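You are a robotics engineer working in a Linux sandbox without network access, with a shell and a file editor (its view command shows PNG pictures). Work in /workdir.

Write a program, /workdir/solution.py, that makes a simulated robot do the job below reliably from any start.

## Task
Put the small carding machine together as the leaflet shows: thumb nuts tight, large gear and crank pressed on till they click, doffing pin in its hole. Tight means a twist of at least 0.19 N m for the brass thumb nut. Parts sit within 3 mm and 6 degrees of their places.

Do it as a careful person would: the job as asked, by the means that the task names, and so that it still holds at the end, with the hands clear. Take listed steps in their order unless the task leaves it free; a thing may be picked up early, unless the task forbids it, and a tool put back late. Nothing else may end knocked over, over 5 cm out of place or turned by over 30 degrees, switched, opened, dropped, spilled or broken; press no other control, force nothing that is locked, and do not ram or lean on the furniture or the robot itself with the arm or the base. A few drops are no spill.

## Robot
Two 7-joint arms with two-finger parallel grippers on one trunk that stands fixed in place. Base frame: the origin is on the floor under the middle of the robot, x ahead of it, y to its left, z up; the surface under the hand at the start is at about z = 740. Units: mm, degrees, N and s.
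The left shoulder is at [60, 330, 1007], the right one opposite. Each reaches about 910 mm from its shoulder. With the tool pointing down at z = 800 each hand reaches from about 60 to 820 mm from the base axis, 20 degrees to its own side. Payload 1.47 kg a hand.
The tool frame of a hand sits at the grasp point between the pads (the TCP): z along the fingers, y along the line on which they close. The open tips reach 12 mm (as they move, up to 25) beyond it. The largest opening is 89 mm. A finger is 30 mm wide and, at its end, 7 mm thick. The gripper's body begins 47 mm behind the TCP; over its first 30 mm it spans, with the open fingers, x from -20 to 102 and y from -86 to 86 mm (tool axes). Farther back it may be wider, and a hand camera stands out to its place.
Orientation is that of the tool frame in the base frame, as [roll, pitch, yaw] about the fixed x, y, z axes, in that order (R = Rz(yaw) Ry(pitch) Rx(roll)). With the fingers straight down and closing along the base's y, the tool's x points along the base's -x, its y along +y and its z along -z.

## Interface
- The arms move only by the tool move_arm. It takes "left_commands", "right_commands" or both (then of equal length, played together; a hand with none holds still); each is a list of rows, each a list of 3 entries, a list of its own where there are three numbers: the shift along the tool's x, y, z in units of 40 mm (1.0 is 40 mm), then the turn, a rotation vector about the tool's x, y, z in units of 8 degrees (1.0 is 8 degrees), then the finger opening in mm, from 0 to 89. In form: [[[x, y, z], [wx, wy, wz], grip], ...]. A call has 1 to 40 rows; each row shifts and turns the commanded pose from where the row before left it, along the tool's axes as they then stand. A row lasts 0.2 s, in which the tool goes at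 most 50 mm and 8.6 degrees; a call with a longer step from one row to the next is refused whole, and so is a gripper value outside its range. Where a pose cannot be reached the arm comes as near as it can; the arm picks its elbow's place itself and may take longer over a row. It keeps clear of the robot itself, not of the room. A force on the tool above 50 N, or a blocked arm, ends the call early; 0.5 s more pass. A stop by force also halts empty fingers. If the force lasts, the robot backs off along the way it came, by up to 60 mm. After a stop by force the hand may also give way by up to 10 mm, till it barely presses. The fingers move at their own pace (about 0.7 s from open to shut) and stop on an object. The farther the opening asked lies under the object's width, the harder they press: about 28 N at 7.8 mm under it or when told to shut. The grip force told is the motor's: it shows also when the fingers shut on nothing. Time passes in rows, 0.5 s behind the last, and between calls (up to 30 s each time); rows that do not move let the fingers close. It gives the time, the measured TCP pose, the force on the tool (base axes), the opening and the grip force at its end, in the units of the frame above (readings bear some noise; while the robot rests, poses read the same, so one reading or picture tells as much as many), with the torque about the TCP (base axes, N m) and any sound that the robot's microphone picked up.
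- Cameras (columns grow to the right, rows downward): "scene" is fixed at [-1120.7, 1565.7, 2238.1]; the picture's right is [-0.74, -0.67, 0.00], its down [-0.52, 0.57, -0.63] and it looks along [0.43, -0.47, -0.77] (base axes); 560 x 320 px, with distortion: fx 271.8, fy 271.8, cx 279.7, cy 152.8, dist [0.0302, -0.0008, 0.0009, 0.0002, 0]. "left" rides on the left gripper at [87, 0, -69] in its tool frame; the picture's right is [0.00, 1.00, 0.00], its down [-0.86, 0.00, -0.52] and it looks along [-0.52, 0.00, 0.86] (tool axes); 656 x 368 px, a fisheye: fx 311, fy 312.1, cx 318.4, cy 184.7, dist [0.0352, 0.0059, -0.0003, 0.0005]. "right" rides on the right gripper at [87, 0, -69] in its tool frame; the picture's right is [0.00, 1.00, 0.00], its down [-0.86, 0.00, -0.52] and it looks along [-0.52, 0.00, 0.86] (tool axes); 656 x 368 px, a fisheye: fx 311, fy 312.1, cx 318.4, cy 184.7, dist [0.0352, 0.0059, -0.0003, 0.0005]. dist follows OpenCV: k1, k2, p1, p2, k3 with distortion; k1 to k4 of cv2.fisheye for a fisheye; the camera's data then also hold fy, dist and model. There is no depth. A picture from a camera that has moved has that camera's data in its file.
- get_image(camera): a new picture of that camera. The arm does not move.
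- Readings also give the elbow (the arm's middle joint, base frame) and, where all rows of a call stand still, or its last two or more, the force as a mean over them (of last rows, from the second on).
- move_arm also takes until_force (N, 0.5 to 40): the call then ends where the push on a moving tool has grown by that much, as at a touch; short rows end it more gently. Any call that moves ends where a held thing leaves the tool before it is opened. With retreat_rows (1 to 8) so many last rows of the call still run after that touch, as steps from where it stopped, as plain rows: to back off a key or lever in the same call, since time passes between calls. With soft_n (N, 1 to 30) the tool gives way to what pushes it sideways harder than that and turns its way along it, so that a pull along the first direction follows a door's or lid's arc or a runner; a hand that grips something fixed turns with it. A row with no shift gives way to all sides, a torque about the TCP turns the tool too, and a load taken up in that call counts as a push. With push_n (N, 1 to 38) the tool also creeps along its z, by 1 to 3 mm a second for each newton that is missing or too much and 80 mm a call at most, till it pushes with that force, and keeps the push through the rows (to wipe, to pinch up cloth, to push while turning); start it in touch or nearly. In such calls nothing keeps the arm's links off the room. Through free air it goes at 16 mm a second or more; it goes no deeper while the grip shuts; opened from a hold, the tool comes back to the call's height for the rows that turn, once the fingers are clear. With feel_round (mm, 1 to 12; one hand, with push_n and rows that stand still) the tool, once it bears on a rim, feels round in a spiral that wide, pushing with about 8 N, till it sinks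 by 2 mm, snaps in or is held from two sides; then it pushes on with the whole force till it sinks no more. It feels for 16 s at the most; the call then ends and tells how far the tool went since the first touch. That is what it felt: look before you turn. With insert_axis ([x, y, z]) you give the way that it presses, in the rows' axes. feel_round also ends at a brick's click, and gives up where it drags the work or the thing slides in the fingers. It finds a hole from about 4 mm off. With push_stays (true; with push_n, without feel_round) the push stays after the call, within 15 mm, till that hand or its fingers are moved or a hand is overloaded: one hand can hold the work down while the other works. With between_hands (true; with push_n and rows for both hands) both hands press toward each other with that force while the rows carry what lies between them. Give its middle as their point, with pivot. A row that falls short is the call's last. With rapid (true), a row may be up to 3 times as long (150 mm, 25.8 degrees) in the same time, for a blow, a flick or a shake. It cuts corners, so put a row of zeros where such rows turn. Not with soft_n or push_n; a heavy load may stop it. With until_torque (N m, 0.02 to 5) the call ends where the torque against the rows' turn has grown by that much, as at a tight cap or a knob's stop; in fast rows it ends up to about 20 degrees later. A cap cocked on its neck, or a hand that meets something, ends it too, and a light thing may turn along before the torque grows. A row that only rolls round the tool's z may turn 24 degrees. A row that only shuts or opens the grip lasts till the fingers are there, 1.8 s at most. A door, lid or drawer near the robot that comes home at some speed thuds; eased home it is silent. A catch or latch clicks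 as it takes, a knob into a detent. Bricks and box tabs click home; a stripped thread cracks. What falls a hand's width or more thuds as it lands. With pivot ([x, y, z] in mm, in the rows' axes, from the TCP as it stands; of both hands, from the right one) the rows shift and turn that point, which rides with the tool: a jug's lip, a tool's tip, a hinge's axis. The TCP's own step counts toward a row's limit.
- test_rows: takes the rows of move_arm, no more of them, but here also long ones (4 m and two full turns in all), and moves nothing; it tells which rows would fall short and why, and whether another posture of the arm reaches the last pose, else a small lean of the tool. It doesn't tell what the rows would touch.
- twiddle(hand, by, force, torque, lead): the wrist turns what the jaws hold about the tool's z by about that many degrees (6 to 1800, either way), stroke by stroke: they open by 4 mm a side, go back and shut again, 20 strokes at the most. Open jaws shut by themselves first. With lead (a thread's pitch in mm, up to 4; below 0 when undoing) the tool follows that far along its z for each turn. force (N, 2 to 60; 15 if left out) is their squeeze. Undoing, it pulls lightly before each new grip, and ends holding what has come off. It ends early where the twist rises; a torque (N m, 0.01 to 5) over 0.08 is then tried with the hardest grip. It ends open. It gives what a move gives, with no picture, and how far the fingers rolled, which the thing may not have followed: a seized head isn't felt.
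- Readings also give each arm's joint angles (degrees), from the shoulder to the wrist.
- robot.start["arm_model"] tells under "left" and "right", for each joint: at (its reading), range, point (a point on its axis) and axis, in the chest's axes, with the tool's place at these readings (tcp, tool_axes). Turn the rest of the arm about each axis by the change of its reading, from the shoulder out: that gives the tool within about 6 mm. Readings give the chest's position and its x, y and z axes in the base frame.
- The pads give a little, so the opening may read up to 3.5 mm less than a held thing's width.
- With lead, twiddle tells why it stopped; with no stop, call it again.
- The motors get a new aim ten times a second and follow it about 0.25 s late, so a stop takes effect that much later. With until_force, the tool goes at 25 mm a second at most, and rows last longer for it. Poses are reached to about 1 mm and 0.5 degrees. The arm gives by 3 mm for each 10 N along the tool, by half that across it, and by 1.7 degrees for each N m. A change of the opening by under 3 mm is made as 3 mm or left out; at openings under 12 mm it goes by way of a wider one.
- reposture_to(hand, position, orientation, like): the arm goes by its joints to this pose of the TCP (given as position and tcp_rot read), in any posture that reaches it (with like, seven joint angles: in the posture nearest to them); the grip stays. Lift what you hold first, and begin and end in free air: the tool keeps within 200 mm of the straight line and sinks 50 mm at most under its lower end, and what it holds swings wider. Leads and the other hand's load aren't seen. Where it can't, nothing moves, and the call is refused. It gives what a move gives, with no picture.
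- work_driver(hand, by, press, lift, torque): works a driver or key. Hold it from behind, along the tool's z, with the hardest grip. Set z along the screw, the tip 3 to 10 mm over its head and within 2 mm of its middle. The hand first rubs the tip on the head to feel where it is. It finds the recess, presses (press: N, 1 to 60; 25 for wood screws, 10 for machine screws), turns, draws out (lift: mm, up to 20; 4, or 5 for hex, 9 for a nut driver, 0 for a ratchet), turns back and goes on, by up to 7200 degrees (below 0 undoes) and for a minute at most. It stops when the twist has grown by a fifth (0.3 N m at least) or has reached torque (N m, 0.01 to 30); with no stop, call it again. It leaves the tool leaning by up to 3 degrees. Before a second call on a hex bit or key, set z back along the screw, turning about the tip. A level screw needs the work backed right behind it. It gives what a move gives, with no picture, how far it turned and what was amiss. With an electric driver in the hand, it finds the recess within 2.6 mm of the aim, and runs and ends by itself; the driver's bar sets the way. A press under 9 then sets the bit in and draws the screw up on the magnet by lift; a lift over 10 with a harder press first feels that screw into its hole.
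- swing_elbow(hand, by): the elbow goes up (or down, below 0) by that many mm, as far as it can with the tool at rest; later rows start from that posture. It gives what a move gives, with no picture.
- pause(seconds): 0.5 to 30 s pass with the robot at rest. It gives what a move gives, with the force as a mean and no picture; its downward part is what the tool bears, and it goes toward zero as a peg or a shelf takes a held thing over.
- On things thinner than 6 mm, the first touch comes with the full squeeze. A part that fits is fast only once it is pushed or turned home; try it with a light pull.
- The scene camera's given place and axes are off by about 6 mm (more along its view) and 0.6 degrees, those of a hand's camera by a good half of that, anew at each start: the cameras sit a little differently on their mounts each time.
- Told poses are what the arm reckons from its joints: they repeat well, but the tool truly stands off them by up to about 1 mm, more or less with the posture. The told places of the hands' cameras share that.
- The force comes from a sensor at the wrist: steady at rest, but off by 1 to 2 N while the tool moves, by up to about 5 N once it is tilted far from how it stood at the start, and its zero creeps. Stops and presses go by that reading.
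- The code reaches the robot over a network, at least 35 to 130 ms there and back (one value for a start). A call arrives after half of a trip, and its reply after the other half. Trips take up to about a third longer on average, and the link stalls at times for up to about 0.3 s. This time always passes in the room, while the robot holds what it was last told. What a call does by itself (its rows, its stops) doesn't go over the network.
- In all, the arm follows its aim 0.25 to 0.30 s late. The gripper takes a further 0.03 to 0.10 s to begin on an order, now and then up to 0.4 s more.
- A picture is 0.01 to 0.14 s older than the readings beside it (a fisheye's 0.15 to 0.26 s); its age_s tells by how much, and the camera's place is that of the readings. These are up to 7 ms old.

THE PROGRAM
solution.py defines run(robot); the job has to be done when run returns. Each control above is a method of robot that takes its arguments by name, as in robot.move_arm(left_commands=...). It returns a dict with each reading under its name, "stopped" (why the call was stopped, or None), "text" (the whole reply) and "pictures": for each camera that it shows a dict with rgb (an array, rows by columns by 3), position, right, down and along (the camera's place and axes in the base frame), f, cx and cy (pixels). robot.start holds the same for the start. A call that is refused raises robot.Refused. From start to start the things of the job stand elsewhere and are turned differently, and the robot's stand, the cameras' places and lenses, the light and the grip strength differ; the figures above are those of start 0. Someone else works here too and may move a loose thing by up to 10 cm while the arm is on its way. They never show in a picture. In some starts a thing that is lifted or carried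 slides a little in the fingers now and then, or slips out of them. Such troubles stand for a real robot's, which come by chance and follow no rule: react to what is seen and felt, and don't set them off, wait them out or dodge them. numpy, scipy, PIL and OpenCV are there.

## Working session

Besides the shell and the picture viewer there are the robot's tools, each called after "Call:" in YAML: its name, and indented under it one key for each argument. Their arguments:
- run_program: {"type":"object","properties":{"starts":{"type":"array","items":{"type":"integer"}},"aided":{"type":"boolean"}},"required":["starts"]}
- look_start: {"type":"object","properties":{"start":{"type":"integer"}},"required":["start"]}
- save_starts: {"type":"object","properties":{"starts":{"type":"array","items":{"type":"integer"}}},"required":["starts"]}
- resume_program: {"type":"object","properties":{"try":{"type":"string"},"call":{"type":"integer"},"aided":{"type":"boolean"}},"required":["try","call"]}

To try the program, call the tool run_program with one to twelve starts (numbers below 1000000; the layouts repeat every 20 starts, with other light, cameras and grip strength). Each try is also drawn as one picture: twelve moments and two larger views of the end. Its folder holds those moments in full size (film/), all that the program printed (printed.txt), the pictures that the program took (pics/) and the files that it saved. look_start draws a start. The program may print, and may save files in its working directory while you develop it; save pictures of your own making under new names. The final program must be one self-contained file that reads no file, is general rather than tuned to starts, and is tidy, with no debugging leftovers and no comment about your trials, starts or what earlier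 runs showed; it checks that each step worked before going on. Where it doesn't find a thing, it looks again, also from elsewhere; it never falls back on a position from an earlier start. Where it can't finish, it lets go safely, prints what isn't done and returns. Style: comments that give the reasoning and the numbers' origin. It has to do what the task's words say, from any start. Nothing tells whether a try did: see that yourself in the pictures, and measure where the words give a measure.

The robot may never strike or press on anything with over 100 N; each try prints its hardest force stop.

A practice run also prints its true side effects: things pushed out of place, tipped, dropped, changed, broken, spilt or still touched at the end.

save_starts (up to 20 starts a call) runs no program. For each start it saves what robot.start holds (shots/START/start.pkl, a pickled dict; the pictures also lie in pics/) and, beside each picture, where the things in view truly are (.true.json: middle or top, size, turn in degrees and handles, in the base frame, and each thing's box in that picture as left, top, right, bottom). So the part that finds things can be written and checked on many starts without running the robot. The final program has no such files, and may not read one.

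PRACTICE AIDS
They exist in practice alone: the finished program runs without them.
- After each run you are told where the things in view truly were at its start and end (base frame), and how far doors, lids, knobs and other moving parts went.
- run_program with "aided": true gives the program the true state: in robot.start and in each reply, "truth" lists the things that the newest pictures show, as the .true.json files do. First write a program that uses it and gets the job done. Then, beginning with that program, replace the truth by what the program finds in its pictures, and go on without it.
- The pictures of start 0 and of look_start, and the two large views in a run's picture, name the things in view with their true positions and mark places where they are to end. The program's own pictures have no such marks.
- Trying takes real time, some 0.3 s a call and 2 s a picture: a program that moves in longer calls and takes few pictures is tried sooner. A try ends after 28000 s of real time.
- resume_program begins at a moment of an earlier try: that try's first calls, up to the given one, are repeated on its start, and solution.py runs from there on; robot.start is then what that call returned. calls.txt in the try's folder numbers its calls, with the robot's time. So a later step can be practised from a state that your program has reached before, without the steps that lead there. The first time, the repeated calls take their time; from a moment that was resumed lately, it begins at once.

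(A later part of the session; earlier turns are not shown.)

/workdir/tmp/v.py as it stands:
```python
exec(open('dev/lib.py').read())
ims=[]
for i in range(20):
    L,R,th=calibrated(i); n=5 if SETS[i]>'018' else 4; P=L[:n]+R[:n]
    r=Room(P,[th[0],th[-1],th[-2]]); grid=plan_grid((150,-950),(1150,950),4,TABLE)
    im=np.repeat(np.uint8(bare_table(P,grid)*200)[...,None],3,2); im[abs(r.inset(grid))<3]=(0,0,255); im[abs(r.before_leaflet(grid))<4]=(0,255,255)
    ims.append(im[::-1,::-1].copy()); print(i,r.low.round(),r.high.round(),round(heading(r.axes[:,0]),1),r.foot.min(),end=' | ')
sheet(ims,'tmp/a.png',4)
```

```bash
cd /workdir && cat src/65* src/35*
```

```text
# ----------------------------------------------------------------------------
# Looking: the survey, and closer looks at single things.
# ----------------------------------------------------------------------------

# Views of the left hand, as (x, y, yaw); the right one's are their mirror images. They look from all
# sides, which a camera's calibration needs. Those of a tray are from its middle.
OVERVIEW, OVERVIEW_Z = [(380, 250, 45), (480, 130, 90), (620, 240, 180), (480, 330, 270), (380, 300, 315)], 1130
TRAY_VIEWS = [(-30, 40, 270), (50, 0, 180), (-30, -70, 90), (-70, -20, 40)]
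WIDE_HEIGHT, CLOSE_HEIGHT = 210, 70  # of the tool over what is looked at: all of the frame, or one part
TABLE_CORNERS = np.array([(150, -900), (1000, 900)])
GEAR_TRAY = {"drum", "roller", "small gear", "large gear", "crank"}  # packed in the right tray
LIKELY = 0.75  # the share of a kind's sure worth from which a thing is taken to be there


class Inspector(Bench):
    def visit(self, arm, goal):
        pace = 1 if not arm.held or arm.load < 2 else 0.4  # a heavy part is near the limit of the pads' friction
        arm.go(*self.route(arm, goal), step=45 * pace, spin=8 * pace)
        arm.raise_elbow()

    def park(self, arm):
        """High up over its own side, where the other arm can pass below."""
        spot = down(300, 380 * arm.outward, 1250, 180)
        if gap(arm.T, spot)[0] > 10:
            self.visit(arm, spot)

    def engage(self, arm):
        self.park(self.arms[self.arms[0] is arm])

    def view(self, arm, point, yaw, height):
        self.visit(arm, self.viewpoint(arm, point, yaw, height))
        return arm.look()

    def views(self, arm, point, height, turns):
        """Pictures of a point, with the hand turned by so much from its easiest yaw; the nearest first."""
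        easy = arm.easy_yaw(point)
        order = -1 if wrap(heading(-arm.T[:3, 0]) - easy) > 0 else 1
        return [self.view(arm, point, easy + angle, height) for angle in turns[::order]]

    def overview(self, arm):
        pictures = []
        for x, y, yaw in OVERVIEW:
            arm.go(down(x, y * arm.outward, OVERVIEW_Z, yaw * arm.outward))
            pictures.append(arm.look())
        arm.go(down(360, 330 * arm.outward, OVERVIEW_Z, 180))
        arm.tint = table_tint(pictures)
        for picture in pictures:
            picture.tint = arm.tint
        return pictures

    def survey(self):
        """Find the trays, the frame and the room, calibrate the cameras on them, and find the parts."""
        for arm in self.arms:
            arm.straighten(down(400, 300 * arm.outward, OVERVIEW_Z, 180))
        shots = {arm: self.overview(arm) for arm in self.arms}
        overview = sum(shots.values(), [])
        trays = sorted(search(KINDS["tray"], 2, overview, *TABLE_CORNERS, []), key=lambda tray: -tray.T[1, 3])
        if len(trays) < 2:
            raise Trouble("the trays were not found")
        for arm, tray in zip(self.arms, trays):
            arm.mount = calibrate(shots[arm], [tray], [], 1)
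        frames = search(KINDS["frame"], 1, overview, *TABLE_CORNERS, trays)
        if not frames:
            raise Trouble("the frame was not found")
        self.frame, self.trays, self.things = frames[0], trays, frames + trays
        self.room = Room(overview, self.things)
        for arm, tray in zip(self.arms, trays):
            self.engage(arm)
            shots[arm] += [self.view(arm, self.frame.T[:3, 3], 270 * arm.outward, 270)] + self.tray_views(arm, tray)
            for searches in 1, 0:
                arm.mount = calibrate(shots[arm], [tray, self.frame], self.things, searches)
            self.frame_known_to = arm
        self.find_parts(shots)

    def tray_views(self, arm, tray):
        return [self.view(arm, tray.T[:3, 3] + (x, y * arm.outward, 0), yaw * arm.outward, WIDE_HEIGHT)
                for x, y, yaw in TRAY_VIEWS]

    def find_parts(self, shots):
        """Find all loose parts anew in each arm's pictures: round the tray they were packed in, else anywhere."""
        self.things = [thing for thing in self.things if thing.seat is not None or thing in (self.frame, *self.trays)]
        for everywhere in False, True:
            for name, kind in KINDS.items():
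                count = kind.count - sum(thing.kind is kind for thing in self.things)
                if count:
                    side = name in GEAR_TRAY
                    pictures, middle = shots[self.arms[side]], self.trays[side].T[:2, 3]
                    where = (sum(shots.values(), []), self.room.low, self.room.high) if everywhere else (
                        pictures, middle - 260, middle + 260)
                    self.things += [thing for thing in search(kind, count, *where, self.things)
                                    if thing.worth > LIKELY * kind.sure]

    def survey_again(self):
        shots = {}
        for arm, tray in zip(self.arms, self.trays):
            self.engage(arm)
            self.visit(arm, down(400, 300 * arm.outward, OVERVIEW_Z, 180))
            shots[arm] = (self.overview(arm) + self.views(arm, self.frame.T[:3, 3], WIDE_HEIGHT, (-85, 85))
                          + self.tray_views(arm, tray))
        self.fit_frame(self.arms[1], shots[self.arms[1]])
        self.find_parts(shots)

    def fit_frame(self, arm, pictures):
        """Fit the frame where it was; else search it round there, and at last allow for its lying on
        something. Tells whether it was found."""
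        frame, others = self.frame, self.others(self.frame)
        flat = np.array([5, 5, 0, 0, 0, 2])
        for searching, slack in (False, flat), (True, flat), (False, flat + (0, 0, 6, 2, 2, 0)):
            middle = frame.T[:2, 3]
            for found in search(frame.kind, 1, pictures, middle - 150, middle + 150, self.trays) if searching else ():
                self.move_frame(found.T)
            for _ in range(2):
                self.move_frame(fit(FRAME, frame.T, pictures, slack, others=others))
            frame.worth = worth(frame.kind, frame.T, pictures, others)
            if frame.worth > frame.kind.sure:
                self.frame_known_to = arm
                return True
        return False

    def sight_frame(self, arm):
        """The arms' told poses differ by up to 2 mm, so each finds the frame for itself. Opposite
        views cancel what error is left in the camera's place."""
        if self.frame_known_to is not arm:
            self.engage(arm)
            pictures = self.views(arm, self.frame.T[:3, 3], WIDE_HEIGHT, (-85, 85))
            if not self.fit_frame(arm, pictures) and not self.fit_frame(
                    arm, pictures + self.views(arm, self.frame.T[:3, 3], 330, (-110, 0, 110))):
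                raise Trouble("the frame was not found")

    def refit(self, thing, pictures, around=0):
        """Fit a loose thing where it was; if that is in doubt, search it so far round there. Tells
        whether it was found."""
        kind, others, middle = thing.kind, self.others(thing), thing.middle[:2]
        T = settle(kind, thing.T, pictures, others)
        best = Thing(kind.shape, T, kind, worth(kind, T, pictures, others))
        if around and (best.worth < kind.sure or angle_between(T[2, :3], kind.rests[0][2, :3]) > 60):
            best, = search(kind, 1, pictures, middle - around, middle + around, others, [best])
        if best.worth < LIKELY * kind.sure:
            return False
        thing.T, thing.worth = kind.levelled(best.T), best.worth
        return True

    def look_round(self, arm, thing):
        """Seek a thing that has been moved or has fallen; tells whether it was found."""
        return self.refit(thing, self.views(arm, thing.middle * (1, 1, 0) + TABLE * Z, WIDE_HEIGHT, (-100, 0, 100)), 170)

    def examine(self, arm, thing):
        """Close pictures that show a thing where it is now known to lie; none if it is gone."""
        for _ in range(2):
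            middle = thing.middle
            pictures = self.views(arm, middle, CLOSE_HEIGHT + thing.top - middle[2] + 0.3 * thing.shape.radius, (-35, 35))
            if self.refit(thing, pictures, 30):
                return pictures
            if not self.look_round(arm, thing):
                break
        return None
# ----------------------------------------------------------------------------
# Searching for things: their paint in a plan view gives guesses, their edges decide.
# ----------------------------------------------------------------------------

def bare_table(pictures, grid):
    """From 0 to 1, whether some picture shows the table's green at each point of the grid."""
    return np.minimum(sum(p.shows_of(grid) * p.sample(p.project(grid), p.looks_like(GREEN)) for p in pictures), 1)


def stencil(shape, T, cell, blur):
    """Weights for a plan view, about the shape's middle: plus on its outline from above, minus on a
    band round it that starts beyond the view's blur."""
    half = int((shape.radius + 2 * blur + 6) / cell) + 1
    grid = plan_grid((-half * cell,) * 2, ((half + 0.5) * cell,) * 2, cell, -500) + apply(T, shape.middle)
    covered = shape.hides(apply(inverse(T), grid.reshape(-1, 3)), apply(inverse(T), 1e6 * Z)).reshape(grid.shape[:2])
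    away = cv2.distanceTransform(np.uint8(~covered), cv2.DIST_L2, 3) * cell
    band = (away > blur) & (away < 2 * blur + 2 + cell)
    return np.float32(covered / covered.sum() - band / band.sum())


def guesses(kind, rest, pictures, low, high, others):
    """Likely poses of a thing that lies in this way between the corners low and high, the best first."""
    cell = np.clip(kind.painted.radius / 25, 2, 5)
    weights = stencil(kind.painted, rest, cell, 3 if kind.paint else 12)
    heights = apply(rest, kind.painted.skin)[:, 2]
    around = (kind.period or 1) if abs(rest[2, 2]) > 0.99 else 360
    found = []
    for floor in TABLE + np.array(kind.floors):
        if kind.paint:  # upper faces are lit and show the paint best
            grid = plan_grid(low, high, cell, floor + 0.75 * heights.max() + 0.25 * heights.min())
            view = np.float32(plan_view(pictures, kind.paint, grid, others))
            for other in others:
                view[other.shape.distance(apply(inverse(other.T), grid.reshape(-1, 3))).reshape(view.shape) < 2] = 0
        else:
            grid = plan_grid(low, high, cell, floor)
            view = np.float32(1 - bare_table(pictures, grid))
        # Steps of yaw that move the thing's ends by 8 mm leave less than the edge fit can make up.
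        for yaw in np.linspace(0, around, int(np.radians(around) * kind.shape.radius / 8) + 1, endpoint=False):
            spin = cv2.getRotationMatrix2D((len(weights) // 2,) * 2, yaw, 1)
            score = cv2.filter2D(view, -1, cv2.warpAffine(weights, spin, weights.shape), borderType=cv2.BORDER_REPLICATE)
            peaks = (score == cv2.dilate(score, np.ones((9, 9)))) & (score > max(0.02, 0.2 * score.max()))
            found += [(value, x, y, floor, yaw) for value, (x, y, _) in zip(score[peaks], grid[peaks])]
    centred = moved(rest, -apply(rest, kind.painted.middle) * (1, 1, 0))
    return (standing(*guess[1:]) @ centred for guess in sorted(found, reverse=True))


def best_views(pictures, point, others, count):
    """The pictures that show a point from nearest."""
    seeing = [p for p in pictures if p.inside(p.project(point), 15) and p.shows(point[None], others)[0]]
    return sorted(seeing, key=lambda p: np.linalg.norm(p.eye - point))[:count]


def paint_share(kind, T, pictures, others=()):
    """How much of what the thing would show of its painted part has that paint."""
    found = [np.zeros(1)]
    for picture in pictures:
        points = apply(T, kind.painted.skin[::1 + len(kind.painted.skin) // 300])
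        points = points[picture.shows(points, [Thing(kind.shape, T), *others])]
        if len(points):
            found.append(picture.sample(picture.project(points)[None], picture.looks_like(kind.paint))[0])
    return np.concatenate(found).mean()


def worth(kind, T, pictures, others):
    """How well the pictures bear out this pose, by its edges and its paint."""
    edges = agreement(kind.shape, T, pictures, others)
    if kind.telling:
        edges = 0.7 * edges + 0.3 * agreement(kind.telling, T, pictures, [*others, Thing(kind.painted, T)])
    return edges * (0.5 + 0.5 * paint_share(kind, T, pictures, others)) if kind.paint else edges


def settle(kind, T, pictures, others):
    """Fit a thing from a rough guess: paint tells least along a thing's length, and a turn may
    move its ends by some 6 mm. Trays and the frame stand flat on the table."""
    size = kind.shape.high - kind.shape.low
    turns = np.minimum(np.degrees(12 / np.sqrt(size @ size - size ** 2)), 15)
    slack = np.r_[3 + 0.06 * size, turns] if kind.paint else np.r_[5, 5, 0, 0, 0, turns[2]]
    return fit(kind.shape, T, pictures, slack, T @ pose(kind.shape.middle), others)


def candidates(kind, rest, pictures, low, high, others):
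    """Things fitted from the best guesses, each with its worth."""
    tried = []
    for T in guesses(kind, rest, pictures, low, high, others):
        if not any(np.less(kind.deviation(T, U), (10, np.degrees(13 / kind.shape.radius))).all() for U in tried):
            tried.append(T)
            views = best_views(pictures, apply(T, kind.shape.middle), (), 4 if kind.paint else 6)
            T = settle(kind, T, views, others)
            # What one picture alone shows may be any other thing at another depth.
            yield Thing(kind.shape, T, kind, worth(kind, T, views, others) * min(1, 0.3 + 0.35 * len(views)))


def overlaps(thing, other):
    return (clearance(thing.shape, thing.T, [other], 0) < -3
            or np.mean(other.shape.distance(apply(inverse(other.T) @ thing.T, thing.shape.skin[::5])) < 1) > 0.45)


def search(kind, count, pictures, low, high, others, known=()):
    """So many things of a kind, as far as there are any between the corners low and high: those
    that the pictures bear out best and that lie neither in each other nor in the others. The known
    ones compete too."""
    def preference(thing):
        # A plain underside matches the outline as well as the top does, so it has to win clearly.
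        return thing.worth * (1.15 if angle_between(thing.T[2, :3], kind.rests[0][2, :3]) < 60 else 1)

    pool, found = list(known), list(known)
    for rest in kind.rests:
        for tries, new in enumerate(itertools.islice(candidates(kind, rest, pictures, low, high, others), 28 + 4 * count)):
            if not any(overlaps(new, other) for other in others):
                pool.append(new)
            found = []
            for thing in sorted(pool, key=preference, reverse=True):
                if len(found) < count and all(np.linalg.norm((thing.middle - other.middle)[:2]) > 12
                                              and not overlaps(thing, other) for other in found):
                    found.append(thing)
            if tries > 2 + count and len(found) == count and all(thing.worth > kind.sure for thing in found):
                return found
    return found
```

```bash
cd /workdir && cat src/30*; cat dev/debug.py; cat dev/l.sh dev/v.py dev/ed.py dev/build.py; ls runs; ls runs/021_start80
```

```text
# ----------------------------------------------------------------------------
# Pictures, and fitting shapes to the edges in them.
# ----------------------------------------------------------------------------

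CLEAR_EDGE = 12.0  # colour change per pixel from which an edge counts in full; grain makes about 3
WIDE_REACH = 30  # pixels: some 20 mm from the usual viewing distance
TABLE_TINT = np.array([-0.07, -0.09, 0.0])  # the table's log(R/G), log(B/G) against those of grey


def tints(rgb):
    """log(R/G), log(B/G) and log(G); the offset keeps grain in dark pixels from counting."""
    red, green, blue = np.moveaxis(np.log(rgb + 8), -1, 0)
    return np.stack([red - green, blue - green, green], -1)


def table_tint(pictures):
    """The tint of the greenest quarter of what the pictures show between the arms."""
    grid = plan_grid((350, -500), (750, 500), 6, TABLE).reshape(-1, 3)
    seen = np.concatenate([tints(p.sample(p.project(grid[p.shows(grid)])[None])[0]) for p in pictures])
    seen = seen[seen[:, 2] > np.median(seen[:, 2]) - 0.5]
    greenness = -3 * seen[:, 0] - seen[:, 1]
    return np.median(seen[greenness > np.percentile(greenness, 75)], 0)


def plan_grid(low, high, cell, z):
    x, y = np.meshgrid(np.arange(low[0], high[0], cell), np.arange(low[1], high[1], cell), indexing="ij")
    return np.stack([x, y, z + 0 * x], -1)


class Picture:
    def __init__(self, data, tool, width, mount, tint):
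        """tool, width: the hand's pose and opening; mount: the camera in the tool frame; tint: the
        table's, as this camera shows it. The camera's told place is not used, as it can be 2 mm off
        the told tool's, and the hand goes by that one."""
        self.rgb = cv2.GaussianBlur(data["rgb"].astype(np.float32), (0, 0), 0.6)
        self.tool = tool
        self.focal = np.array([data["f"], data["fy"]])
        self.centre = np.array([data["cx"], data["cy"]])
        self.dist = data["dist"]
        self.blinds = [Thing(hand_shape(round(width), whole=False), tool)]  # the hand, and then what it carries
        self.tint, self.painted = tint, {}
        self.remount(mount)

    def remount(self, mount):
        self.camera = self.tool @ mount
        self.eye = self.camera[:3, 3]

    def _stretch(self, angle):
        k, t = self.dist, angle ** 2
        return 1 + t * (k[0] + t * (k[1] + t * (k[2] + t * k[3])))

    def project(self, points, camera=None):
        camera = self.camera if camera is None else camera
        p = (np.asarray(points, float) - camera[:3, 3]) @ camera[:3, :3]
        r = np.hypot(p[..., 0], p[..., 1]) + 1e-9
        angle = np.minimum(np.arctan2(r, p[..., 2]), 1.6)
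        return self.centre + self.focal * p[..., :2] * (angle * self._stretch(angle) / r)[..., None]

    def ray(self, pixels):
        p = (np.asarray(pixels, float) - self.centre) / self.focal
        angle = r = np.linalg.norm(p, axis=-1, keepdims=True) + 1e-9
        for _ in range(6):
            angle = r / self._stretch(angle)
        return np.concatenate([p / r * np.sin(angle), np.cos(angle)], -1) @ self.camera[:3, :3].T

    def at_height(self, pixels, z):
        ray = self.ray(pixels)
        return self.eye + ray * (z - self.eye[2]) / np.minimum(ray[..., 2:], -1e-3)

    def inside(self, pixels, margin=4):
        """Within the picture, and short of the lens's dark corners."""
        size = np.array(self.rgb.shape[1::-1])
        return (((pixels > margin) & (pixels < size - 1 - margin)).all(-1)
                & (np.linalg.norm((pixels - self.centre) / self.focal, axis=-1) < 1.05))

    def sample(self, pixels, image=None):
        pixels = pixels.astype(np.float32)
        return cv2.remap(self.rgb if image is None else image, pixels[..., 0], pixels[..., 1],
                         cv2.INTER_LINEAR, borderMode=cv2.BORDER_REPLICATE)

    def looks_like(self, paint):
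        """For each pixel, how well it goes with this paint, from 0 to 1. Where red is
        overexposed, the surface may be redder than it shows."""
        if paint not in self.painted:
            red, blue, lightness = np.moveaxis(tints(self.rgb) - (self.tint - TABLE_TINT).astype(np.float32), -1, 0)
            red = red + np.float32([0, 0.3, 0.6])[:, None, None] * (self.rgb[..., 0] > 245)
            values = np.degrees(np.arctan2(-blue, red)), np.hypot(red, blue), lightness
            fades = 6, 0.25 * max(paint.saturation[0], 0.1), 0.12
            beyond = [(value - np.clip(value, *span)) / fade for value, span, fade in zip(values, paint, fades)]
            self.painted[paint] = np.exp(-sum(b ** 2 for b in beyond)).max(0)
        return self.painted[paint]

    def shows(self, points, others=()):
        """Which points are in view: hidden neither by the hand nor by the other things."""
        seen = self.inside(self.project(points))
        rays = unit(points - self.eye)
        for thing in [*self.blinds, *others]:
            way = thing.middle - self.eye
            doubt = seen & (way @ way - (rays @ way) ** 2 < thing.shape.radius ** 2)
            if doubt.any():
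                back, grow = inverse(thing.T), 1.0 if thing in self.blinds else -0.15
                seen[doubt] = ~thing.shape.hides(apply(back, points[doubt]), apply(back, self.eye), grow)
        return seen

    def shows_of(self, grid, others=()):
        """The same for a plan grid; every third point each way tells enough."""
        coarse = grid[1::3, 1::3]
        seen = self.shows(coarse.reshape(-1, 3), others).reshape(coarse.shape[:2])
        return cv2.resize(np.float32(seen), grid.shape[1::-1])

    def outline(self, shape, T, others=()):
        """The shape's edge points in view: their rows in shape.outline, places in the shape's frame,
        pixels, and unit normals in the picture."""
        edges = shape.outline(apply(inverse(T), self.eye))
        rows = np.flatnonzero(self.shows(apply(T, edges[:, :3]), [Thing(shape, T), *others]))
        points = edges[rows, :3]
        pixels = self.project(apply(T, points))
        along = unit(self.project(apply(T, points + 0.1 * edges[rows, 3:])) - pixels)
        return rows, points, pixels, along[:, ::-1] * (1, -1)

    def peaks(self, pixels, normals, reach):
        """Along each normal, in half pixels from -reach to reach: how steep an edge peaks there
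        (else 0), and its exact offset."""
        offsets = np.arange(-reach - 1, reach + 1.01, 0.5)
        across = pixels[:, None] + normals[:, None] * offsets[:, None]
        along = (normals[:, ::-1] * (1, -1))[:, None]
        profile = sum(self.sample(across + along * k) for k in (-1, 0, 1)) / 3
        slope = np.linalg.norm(profile[:, 2:] - profile[:, :-2], axis=2)
        before, here, after = slope[:, :-2], slope[:, 1:-1], slope[:, 2:]
        peak = (here >= before) & (here > after)
        return here * peak, offsets[2:-2] + 0.25 * peak * (before - after) / np.minimum(before - 2 * here + after, -1e-6)

    def find_edges(self, pixels, normals, reach):
        """The offset along each normal of the likeliest edge within reach, and its steepness."""
        steepness, offsets = self.peaks(pixels, normals, reach)
        best = np.arange(len(pixels)), np.argmax(np.sqrt(steepness) * np.exp(-(offsets / reach) ** 2), 1)
        return offsets[best], steepness[best]

    def match(self, pixels, normals, reach):
        """Offsets to the edges, and weights that play down faint and far ones."""
        offsets, steepness = self.find_edges(pixels, normals, reach)
        return offsets, np.minimum(steepness / CLEAR_EDGE, 1) ** 2 / (1 + (3 * offsets / reach) ** 2)


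def best_change(peaks, J, slack, x):
    """Search widely for the change of x that puts most edge points on peaks; J tells how each
    point moves with it. Keeps the best guesses and scatters round them, ever more narrowly."""
    random = np.random.default_rng(0)
    pick = random.permutation(len(J))[:500]
    peaks, J = np.minimum(peaks[pick] / CLEAR_EDGE, 1).astype(np.float32) ** 2, J[pick]
    guesses = np.vstack([0 * x, 1.3 * slack * random.normal(size=(2500, len(x))) - x])
    for blur in (2.5, 2.0, 1.5, 1.2, 1.0, 0.8):
        worth = np.zeros_like(peaks)
        for k in range(-int(4 * blur), int(4 * blur) + 1):
            worth = np.maximum(worth, np.roll(peaks, k, 1) * np.exp(-(k / 2 / blur) ** 2))
        worth[:, [0, -1]] = 0
        column = np.clip(2 * J @ guesses.T + peaks.shape[1] / 2, 0, peaks.shape[1] - 1).astype(int)
        score = np.take_along_axis(worth, column, 1).sum(0) - (((x + guesses) / slack) ** 2).sum(1)
        best = guesses[np.argsort(-score)[:40]]
        scatter = np.linalg.cholesky(np.linalg.inv(J.T @ J / len(J) * (2.5 / blur) ** 2 + np.diag((3 / slack) ** 2)))
        guesses = np.vstack([best, best.repeat(20, 0) + random.normal(size=(800, len(x))) @ scatter.T])
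    return best[0]


def align(sightings, x, slack, searches):
    """Change the numbers x, which are expected within slack of zero, till the shapes' edges lie on
    those in the pictures. A sighting is a picture, a shape, its pose as a function of x, and the
    things that may hide it. Gives x and the spread that is left in it."""
    slack = spread = np.maximum(slack, 1e-3)
    for reach in [WIDE_REACH] * searches + [2.5, 2, 1.5]:
        J, found = [], []
        for picture, shape, place, others in sightings:
            T = place(x)
            _, points, pixels, normals = picture.outline(shape, T, others)
            if len(points):
                varied = np.array([apply(place(x + dx), points) for dx in 1e-3 * np.eye(len(x))])
                J.append(((picture.project(varied) - pixels) * normals).sum(2).T / 1e-3)
                found.append(picture.peaks(pixels, normals, reach)[0] if reach == WIDE_REACH
                             else np.stack(picture.match(pixels, normals, reach), 1))
        if not J:
            break
        J, found = np.concatenate(J), np.concatenate(found)
        if reach == WIDE_REACH:
            x = x + best_change(found, J, slack, x)
        else:
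            offsets, weights = found.T
            H = J.T @ (J * weights[:, None]) + np.diag(slack ** -2.0)
            x = x + np.linalg.solve(H, J.T @ (weights * offsets) - x / slack ** 2)
            spread = np.sqrt(np.diag(np.linalg.inv(H)))
    return x, spread


def fit(shape, expected, pictures, slack, pivot=None, others=(), searches=1):
    """The pose near the expected one at which the shape fits the pictures best. slack tells how far
    off it may be: three shifts and three turns in the pivot's frame (else at its middle, in base axes)."""
    pivot = pose(apply(expected, shape.middle)) if pivot is None else pivot
    local = inverse(pivot) @ expected

    def place(x):
        return pivot @ nudge(x) @ local
    return place(align([(picture, shape, place, others) for picture in pictures], np.zeros(6), slack, searches)[0])


def calibrate(pictures, things, others, searches):
    """Find how a camera truly sits on its mount, from the open fingers and from things that stand flat
    and are seen from all sides. Moves the things and the pictures' cameras; gives the mount."""
    def place(x, k):
        return things[k].T @ standing(x[6 + 3 * k], x[7 + 3 * k], 0, x[8 + 3 * k])

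    def seeming(picture, k, x):
        T = picture.tool if k is None else place(x, k)
        return picture.camera @ inverse(nudge(x)) @ inverse(picture.camera) @ T

    blend = copy.copy(pictures[0])  # in the pictures' mean, the fingers stand out from a blur
    blend.rgb, blend.blinds = np.mean([picture.rgb for picture in pictures], 0), []
    sightings = [(blend, FINGERS, functools.partial(seeming, blend, None), [])] + [
        (picture, thing.shape, functools.partial(seeming, picture, k), [other for other in others if other is not thing])
        for k, thing in enumerate(things) for picture in pictures]
    slack = np.r_[2, 2, 4, 0.4, 0.4, 0.4, np.tile((3, 3, 1.5), len(things))]
    x, _ = align(sightings, 0 * slack, slack, searches)
    for k, thing in enumerate(things):
        thing.T = place(x, k)
    mount = inverse(blend.tool) @ blend.camera @ nudge(x)
    for picture in pictures:
        picture.remount(mount)
    return mount


def agreement(shape, T, pictures, others=()):
    """The share of the shape's edges in view that the pictures bear out."""
    found = [np.zeros(3)]
    for picture in pictures:
        _, _, pixels, normals = picture.outline(shape, T, others)
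        if len(pixels):
            offsets, steepness = picture.find_edges(pixels, normals, 2)
            found.append(np.minimum(steepness / CLEAR_EDGE, 1) * np.exp(-offsets ** 2))
    return np.concatenate(found).mean()


def plan_view(pictures, paint, grid, others=()):
    """For each point of a grid, how well the pictures agree that there is this paint. What lies
    higher or lower falls on other points in each picture, so the geometric mean thins it out;
    one added vote against does the same for points that few pictures show."""
    total, count = np.full(grid.shape[:2], np.log(0.1)), np.ones(grid.shape[:2])
    for picture in pictures:
        seen = picture.shows_of(grid, others)
        total += seen * np.log(0.1 + picture.sample(picture.project(grid), picture.looks_like(paint)))
        count += seen
    return np.exp(total / count) - 0.1
# ---- development only ----
import pickle as _pk, base64 as _b64, time as _time, zlib as _zl, traceback as _tb
_LOG=open('log.txt','w'); _PICS=open('pics.stream','wb'); _N=[globals().get('_N0',0)]; _NP=[0]; _JOB=[]; _T0=_time.time()
def _f(x):
    if isinstance(x,np.ndarray) and x.shape==(4,4): return f'<{np.round(x[:3,3],1).tolist()} hx{heading(x[:3,0]):.1f} z{np.round(x[:3,2],3).tolist()}>'
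    if isinstance(x,(np.ndarray,float,np.floating)): return np.round(x,2).tolist()
    if isinstance(x,(list,tuple)) and x and isinstance(x[0],(float,np.floating)): return np.round(x,2).tolist()
    return x
def log(*a): print(' '.join(str(_f(x)) for x in a).replace(', ',','),file=_LOG,flush=True)
class _Spy:
    def __init__(s,robot): s._r=robot; s.start=robot.start; s.Refused=robot.Refused
    def __getattr__(s,name):
        def call(**k):
            _N[0]+=1
            try: r=getattr(s._r,name)(**k)
            except s.Refused as e: log(f'  #{_N[0]} {name} REFUSED',e); raise
            side=k.get('hand') or k.get('camera') or ('right' if 'right_commands' in k and 'left_commands' not in k else 'left' if 'left_commands' in k else getattr(s,'_side') if '_side' in s.__dict__ else 'left')
            s._side=side
            opts={a:(len(b) if 'commands' in a else _f(b)) for a,b in k.items() if a not in('hand','camera','position','orientation','like','insert_axis')}
            extra=[l for l in r['text'].split('\n') if l and not l.startswith(('left_','right_','chest','t:','stops so far')) and 'joints allow' not in l]
            if name in('get_image',): log(f'  #{_N[0]} image {side} P{_NP[0]}',r.get(side+'_position'))
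            elif side+'_position' in r: log(f'  #{_N[0]} t{r["t"]:.0f} {side[0]} {name[:5]}',*[f'{a[:7]}={b}' for a,b in opts.items()],r[side+'_position'],r[side+'_tcp_rot'],'F',r[side+'_ft_force'],'M',r[side+'_wrist_torque'],'w',r[side+'_width'],r[side+'_grip_force'],'q',[round(q) for q in r[side+'_joint angles']],'ely',round(r[side+'_elbow'][1]),*[e.replace('stopped in row','STOP').replace('the force on the tool changed by as much as was asked; the commanded pose now lies on the row','touch').replace("'s line, as far along as the tool got",'')[:260] for e in extra])
            else: log(f'  #{_N[0]} {name}',*extra)
            if 'left_commands' in k and 'right_commands' in k: log('        r',r['right_position'],r['right_tcp_rot'],'F',r['right_ft_force'],'M',r['right_wrist_torque'],'w',r['right_width'],'q',[round(q) for q in r['right_joint angles']],'ely',round(r['right_elbow'][1]))
            return r
        return call
def _spylook(s):
    data=s.robot.get_image(camera=s.side)['pictures'][s.side]; c=dict(data); c['rgb']=cv2.imencode('.png',data['rgb'])[1]; j=_JOB[0]
    c.update(tcp=(s.T[:3,3],s.T[:3,:3]),hand=s.side,width=s.width,v2=1,mount=s.mount,tint=s.tint,call=_N[0],things=[(t.kind.name,t.T,t.seat is not None) for t in j.things],held=j.things.index(s.held) if s.held in j.things else None)
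    _pk.dump(c,_PICS); _PICS.flush(); p=Picture(data,s.T,s.width,s.mount,s.tint); p.number=_NP[0]; _NP[0]+=1
    return p
Arm.look=_spylook
def checkpoint(job,step):
    st=dict(things=[(t.kind.name,t.T,t.seat,t.worth) for t in job.things],room=job.room.__dict__,known=job.frame_known_to and job.frame_known_to.side,
        arms={a.side:dict(mount=a.mount,grip=a.grip,tint=a.tint) for a in job.arms},step=step,call=_N[0])
    _pk.dump(st,open(f'state_{_N[0]}.pkl','wb')); log(f'== STEP {step} {"frame" if step==0 else "end" if step>len(SEATS) else SEATS[step-1].name} call {_N[0]} real {_time.time()-_T0:.0f} cpu {_time.process_time():.0f}')
def restore(job,st):
    job.things=[]
    for n,T,seat,w in st['things']: t=Thing(KINDS[n].shape,T,KINDS[n],w); t.seat=seat; job.things.append(t)
    job.frame,job.trays=job.things[0],job.things[1:3]; job.room=Room.__new__(Room); job.room.__dict__.update(st['room'])
    for a in job.arms:
        a.__dict__.update(st['arms'][a.side])
        if a.mount[0,3]<50: a.mount=pose((87,0,-69),Rotation.from_euler('xyz',(-31.13,0,90),degrees=True).as_matrix())@a.mount
    job.frame_known_to={a.side:a for a in job.arms}.get(st['known']); return st['step']
def _trace(cls,name,after,before=None):
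    f=getattr(cls,name)
    def g(s,*a,**k):
        b=before(s,*a) if before else None; r=f(s,*a,**k); after(s,r,b,*a); return r
    setattr(cls,name,g)
def _d(A,B): return np.r_[A[:3,3]-B[:3,3],rotation_vector(A@inverse(B))].round(1)
_trace(Inspector,'refit',lambda s,r,b,t,P,*a: log('refit',t.kind.name,r,t.T,'by',_d(t.T,b),'w',t.worth,[worth(t.kind,t.T,[p],s.others(t)) for p in P]),lambda s,t,*a:t.T)
_trace(Inspector,'fit_frame',lambda s,r,b,arm,P: log('frame',arm.side,r,s.frame.T,'by',_d(s.frame.T,b),'w',s.frame.worth),lambda s,*a:s.frame.T)
_trace(Inspector,'find_parts',lambda s,r,b,*a: [log('found',t.kind.name,t.T,t.worth) for t in s.things if t.seat is None]+[log('mount',a.mount[:3,3],Rotation.from_matrix(a.mount[:3,:3]).as_euler('xyz',degrees=True)) for a in s.arms]+[log('room',s.room.low,s.room.high,s.room.foot.min())])
def _hold(s,r,b,arm):
    D=arm.hold@inverse(b); p=[0,0,finger_tip(arm.width)-5]; bl=r.blinds.pop(); ag=[agreement(arm.held.shape,arm.T@h,[r]) for h in (b,arm.hold)]; r.blinds.append(bl)
    log('hold',arm.held.kind.name,apply(D,p)-p,rotation_vector(D),'agree',ag,'frame',agreement(FRAME,s.frame.T,[r],s.others(s.frame)))
_trace(Assembler,'check_hold',_hold,lambda s,arm:arm.hold)
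_trace(Assembler,'fetch',lambda s,r,b,seat: log('fetched',seat.name,r.arm.side,'final',r.final,'tilt',tilt_of(r.arm.T),'goal',r.goal))
_ins=Assembler.insert
def _insert(s,seat,move):
    arm=move.arm; rd=arm.read; last=[None]
    def read(reply):
        r=rd(reply)
        if arm.held:
            d=_d(inverse(s.frame.T)@arm.held.T,inverse(s.frame.T)@move.goal)
            if np.linalg.norm(d[:3])<seat.lead+12: log('     rel',d)
        return r
    arm.read=read
    try: return _ins(s,seat,move)
    finally: del arm.read
Assembler.insert=_insert
_conf=Assembler.confirm
def _confirm(s,arm,t,seat,E):
    global worth
    w=worth
    def spy(k,T,P,o): v=w(k,T,P,o); log('confirm',k.name,_d(inverse(s.frame.T)@T,inverse(s.frame.T)@E),'w',v); return v
    worth=spy
    try: return _conf(s,arm,t,seat,E)
    finally: worth=w
Assembler.confirm=_confirm
_print=print
def print(*a,**k):
    if 'file' in k: return _print(*a,**k)
    log('!!',*a); _print(f'#{_N[0]}',*[str(x)[:150] for x in a])
def run(robot):
    robot=_Spy(robot); job=Assembler(robot); _JOB.append(job)
    steps=[job.place_frame]+[functools.partial(job.build,seat) for seat in SEATS]; k=0
    try:
        if _STATE: k=restore(job,_pk.loads(_zl.decompress(_b64.b64decode(_STATE))))
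        else: job.survey()
        while k<min(len(steps),globals().get('_UNTIL',99)):
            checkpoint(job,k); job.attempt(steps[k]); k+=1
        checkpoint(job,k); print('done',k)
        for a in job.arms: job.park(a)
    except (Trouble,robot.Refused) as e: print('STOPPED at step',k,e)
    except Exception: log(_tb.format_exc()); print('CRASH',_tb.format_exc()[-140:])
#!/bin/bash
# l.sh RUN FROM TO : log lines between two call numbers, compact
f=$(ls -d /workdir/runs/$1*|head -1)/log.txt
awk -v a=$2 -v b=$3 '{ if (match($0,/^  #[0-9]+/)) n=substr($0,4,RLENGTH-3)+0; if (n>=a && n<=b) print }' $f | sed -e 's/move_ [a-z_]*=/mv/' -e 's/; the commanded pose is now the measured one//' -e 's/ (\(left\|right\) hand)//' -e 's/\.0\b//g' | if [ -z "$4" ]; then sed -e 's/ M \[[^]]*\]//' -e 's/ ely -*[0-9]*//' | grep -v ' image '; else cat; fi | cut -c1-${W:-230}
"""v.py RUN p1 p2 ... : pictures with the believed things drawn in -> tmp/a.png"""
exec(open('/workdir/dev/lib.py').read())
a=sys.argv[1:]; ims=[]; S=None; draw=True; z=float(os.environ.get('Z',0.98))
for x in a:
    if x=='raw': draw=False; continue
    if 'start' in x: S=stream(x); continue
    c=S[int(x)]; p=topic(c); th=[Thing(KINDS[n].shape,T) for n,T,s in c['things']]
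    items=[(t.shape,t.T) for t,(n,_,_) in zip(th,c['things']) if n!='tray'] if draw else []
    im=np.clip(p.raw,0,255).astype(np.uint8)[:,:,::-1].copy(); im=cv2.resize(im,None,fx=z,fy=z,interpolation=cv2.INTER_CUBIC)
    for sh,T in items:
        for u,v in (p.outline(sh,T,th)[2]+.5)*z-.5: cv2.circle(im,(int(u*16),int(v*16)),6,(255,255,0),-1,cv2.LINE_AA,4)
    cv2.putText(im,f'P{x} #{c["call"]}',(4,14),0,.5,(0,0,255),2); ims.append(im)
sheet(ims,'tmp/a.png',min(len(ims),int(os.environ.get('C',2))))
def sub(f,a,b,n=1):
    f='/workdir/'+(f if '/' in f else __import__('glob').glob(f'/workdir/src/{f}*')[0][9:]); s=open(f).read(); assert s.count(a)>=1,(f,a); assert n==0 or s.count(a)==n,(f,a,s.count(a)); open(f,'w').write(s.replace(a,b))
def cut(f,a,b,new):
    """replace from the start of a up to (not including) b"""
    f=__import__('glob').glob(f'/workdir/src/{f}*')[0]; s=open(f).read(); i=s.index(a); j=s.index(b,i+1) if b else len(s); open(f,'w').write(s[:i]+new+s[j:])
"""build.py [--final] [--from RUNDIR CALL] extra.py..."""
import sys,glob,pickle,base64,zlib,os
os.chdir('/workdir'); a=sys.argv[1:]
src=''.join(open(f).read().rstrip('\n')+'\n\n\n' for f in sorted(glob.glob('src/*.py')))
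if a[:1]==['--final']: out=src.rstrip('\n')+'\n'
else:
    out=src
    if a[:1]==['--from']:
        d=glob.glob(f'runs/{a[1]}*')[0]
        out+=f"_N0={a[2]}\n_STATE='{base64.b64encode(zlib.compress(open(f'{d}/state_{a[2]}.pkl','rb').read())).decode()}'\n"; a=a[3:]
    else: out+='_STATE=None\n'
    if a[:1]==['--until']: out+=f'_UNTIL={a[1]}\n'; a=a[2:]
    out+=open('dev/debug.py').read()+''.join(open(f).read() for f in a)
compile(out,'s','exec'); open('solution.py','w').write(out); print(len(out.split('\n')),'lines')
002_start1
003_start0
004_start0
005_start14
006_start14
007_start14
008_start14
009_start14
010_start14
011_start14
012_start14
013_start14
014_start14
015_start14
016_start14
017_start20
017_start21
017_start22
017_start23
017_start24
017_start25
017_start26
017_start27
017_start28
017_start29
018_start30
018_start31
018_start32
018_start33
018_start34
018_start35
018_start36
018_start37
018_start38
018_start39
019_start45
019_start48
020_start60
020_start63
020_start69
020_start74
021_start80
021_start83
021_start94
calls.txt
film
film.png
log.txt
pics
pics.stream
printed.txt
solution.py
state_105.pkl
state_129.pkl
state_150.pkl
state_192.pkl
state_212.pkl
state_307.pkl
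state_327.pkl
state_357.pkl
state_378.pkl
state_403.pkl
state_426.pkl
state_448.pkl
state_471.pkl
state_507.pkl
state_53.pkl
state_80.pkl
```

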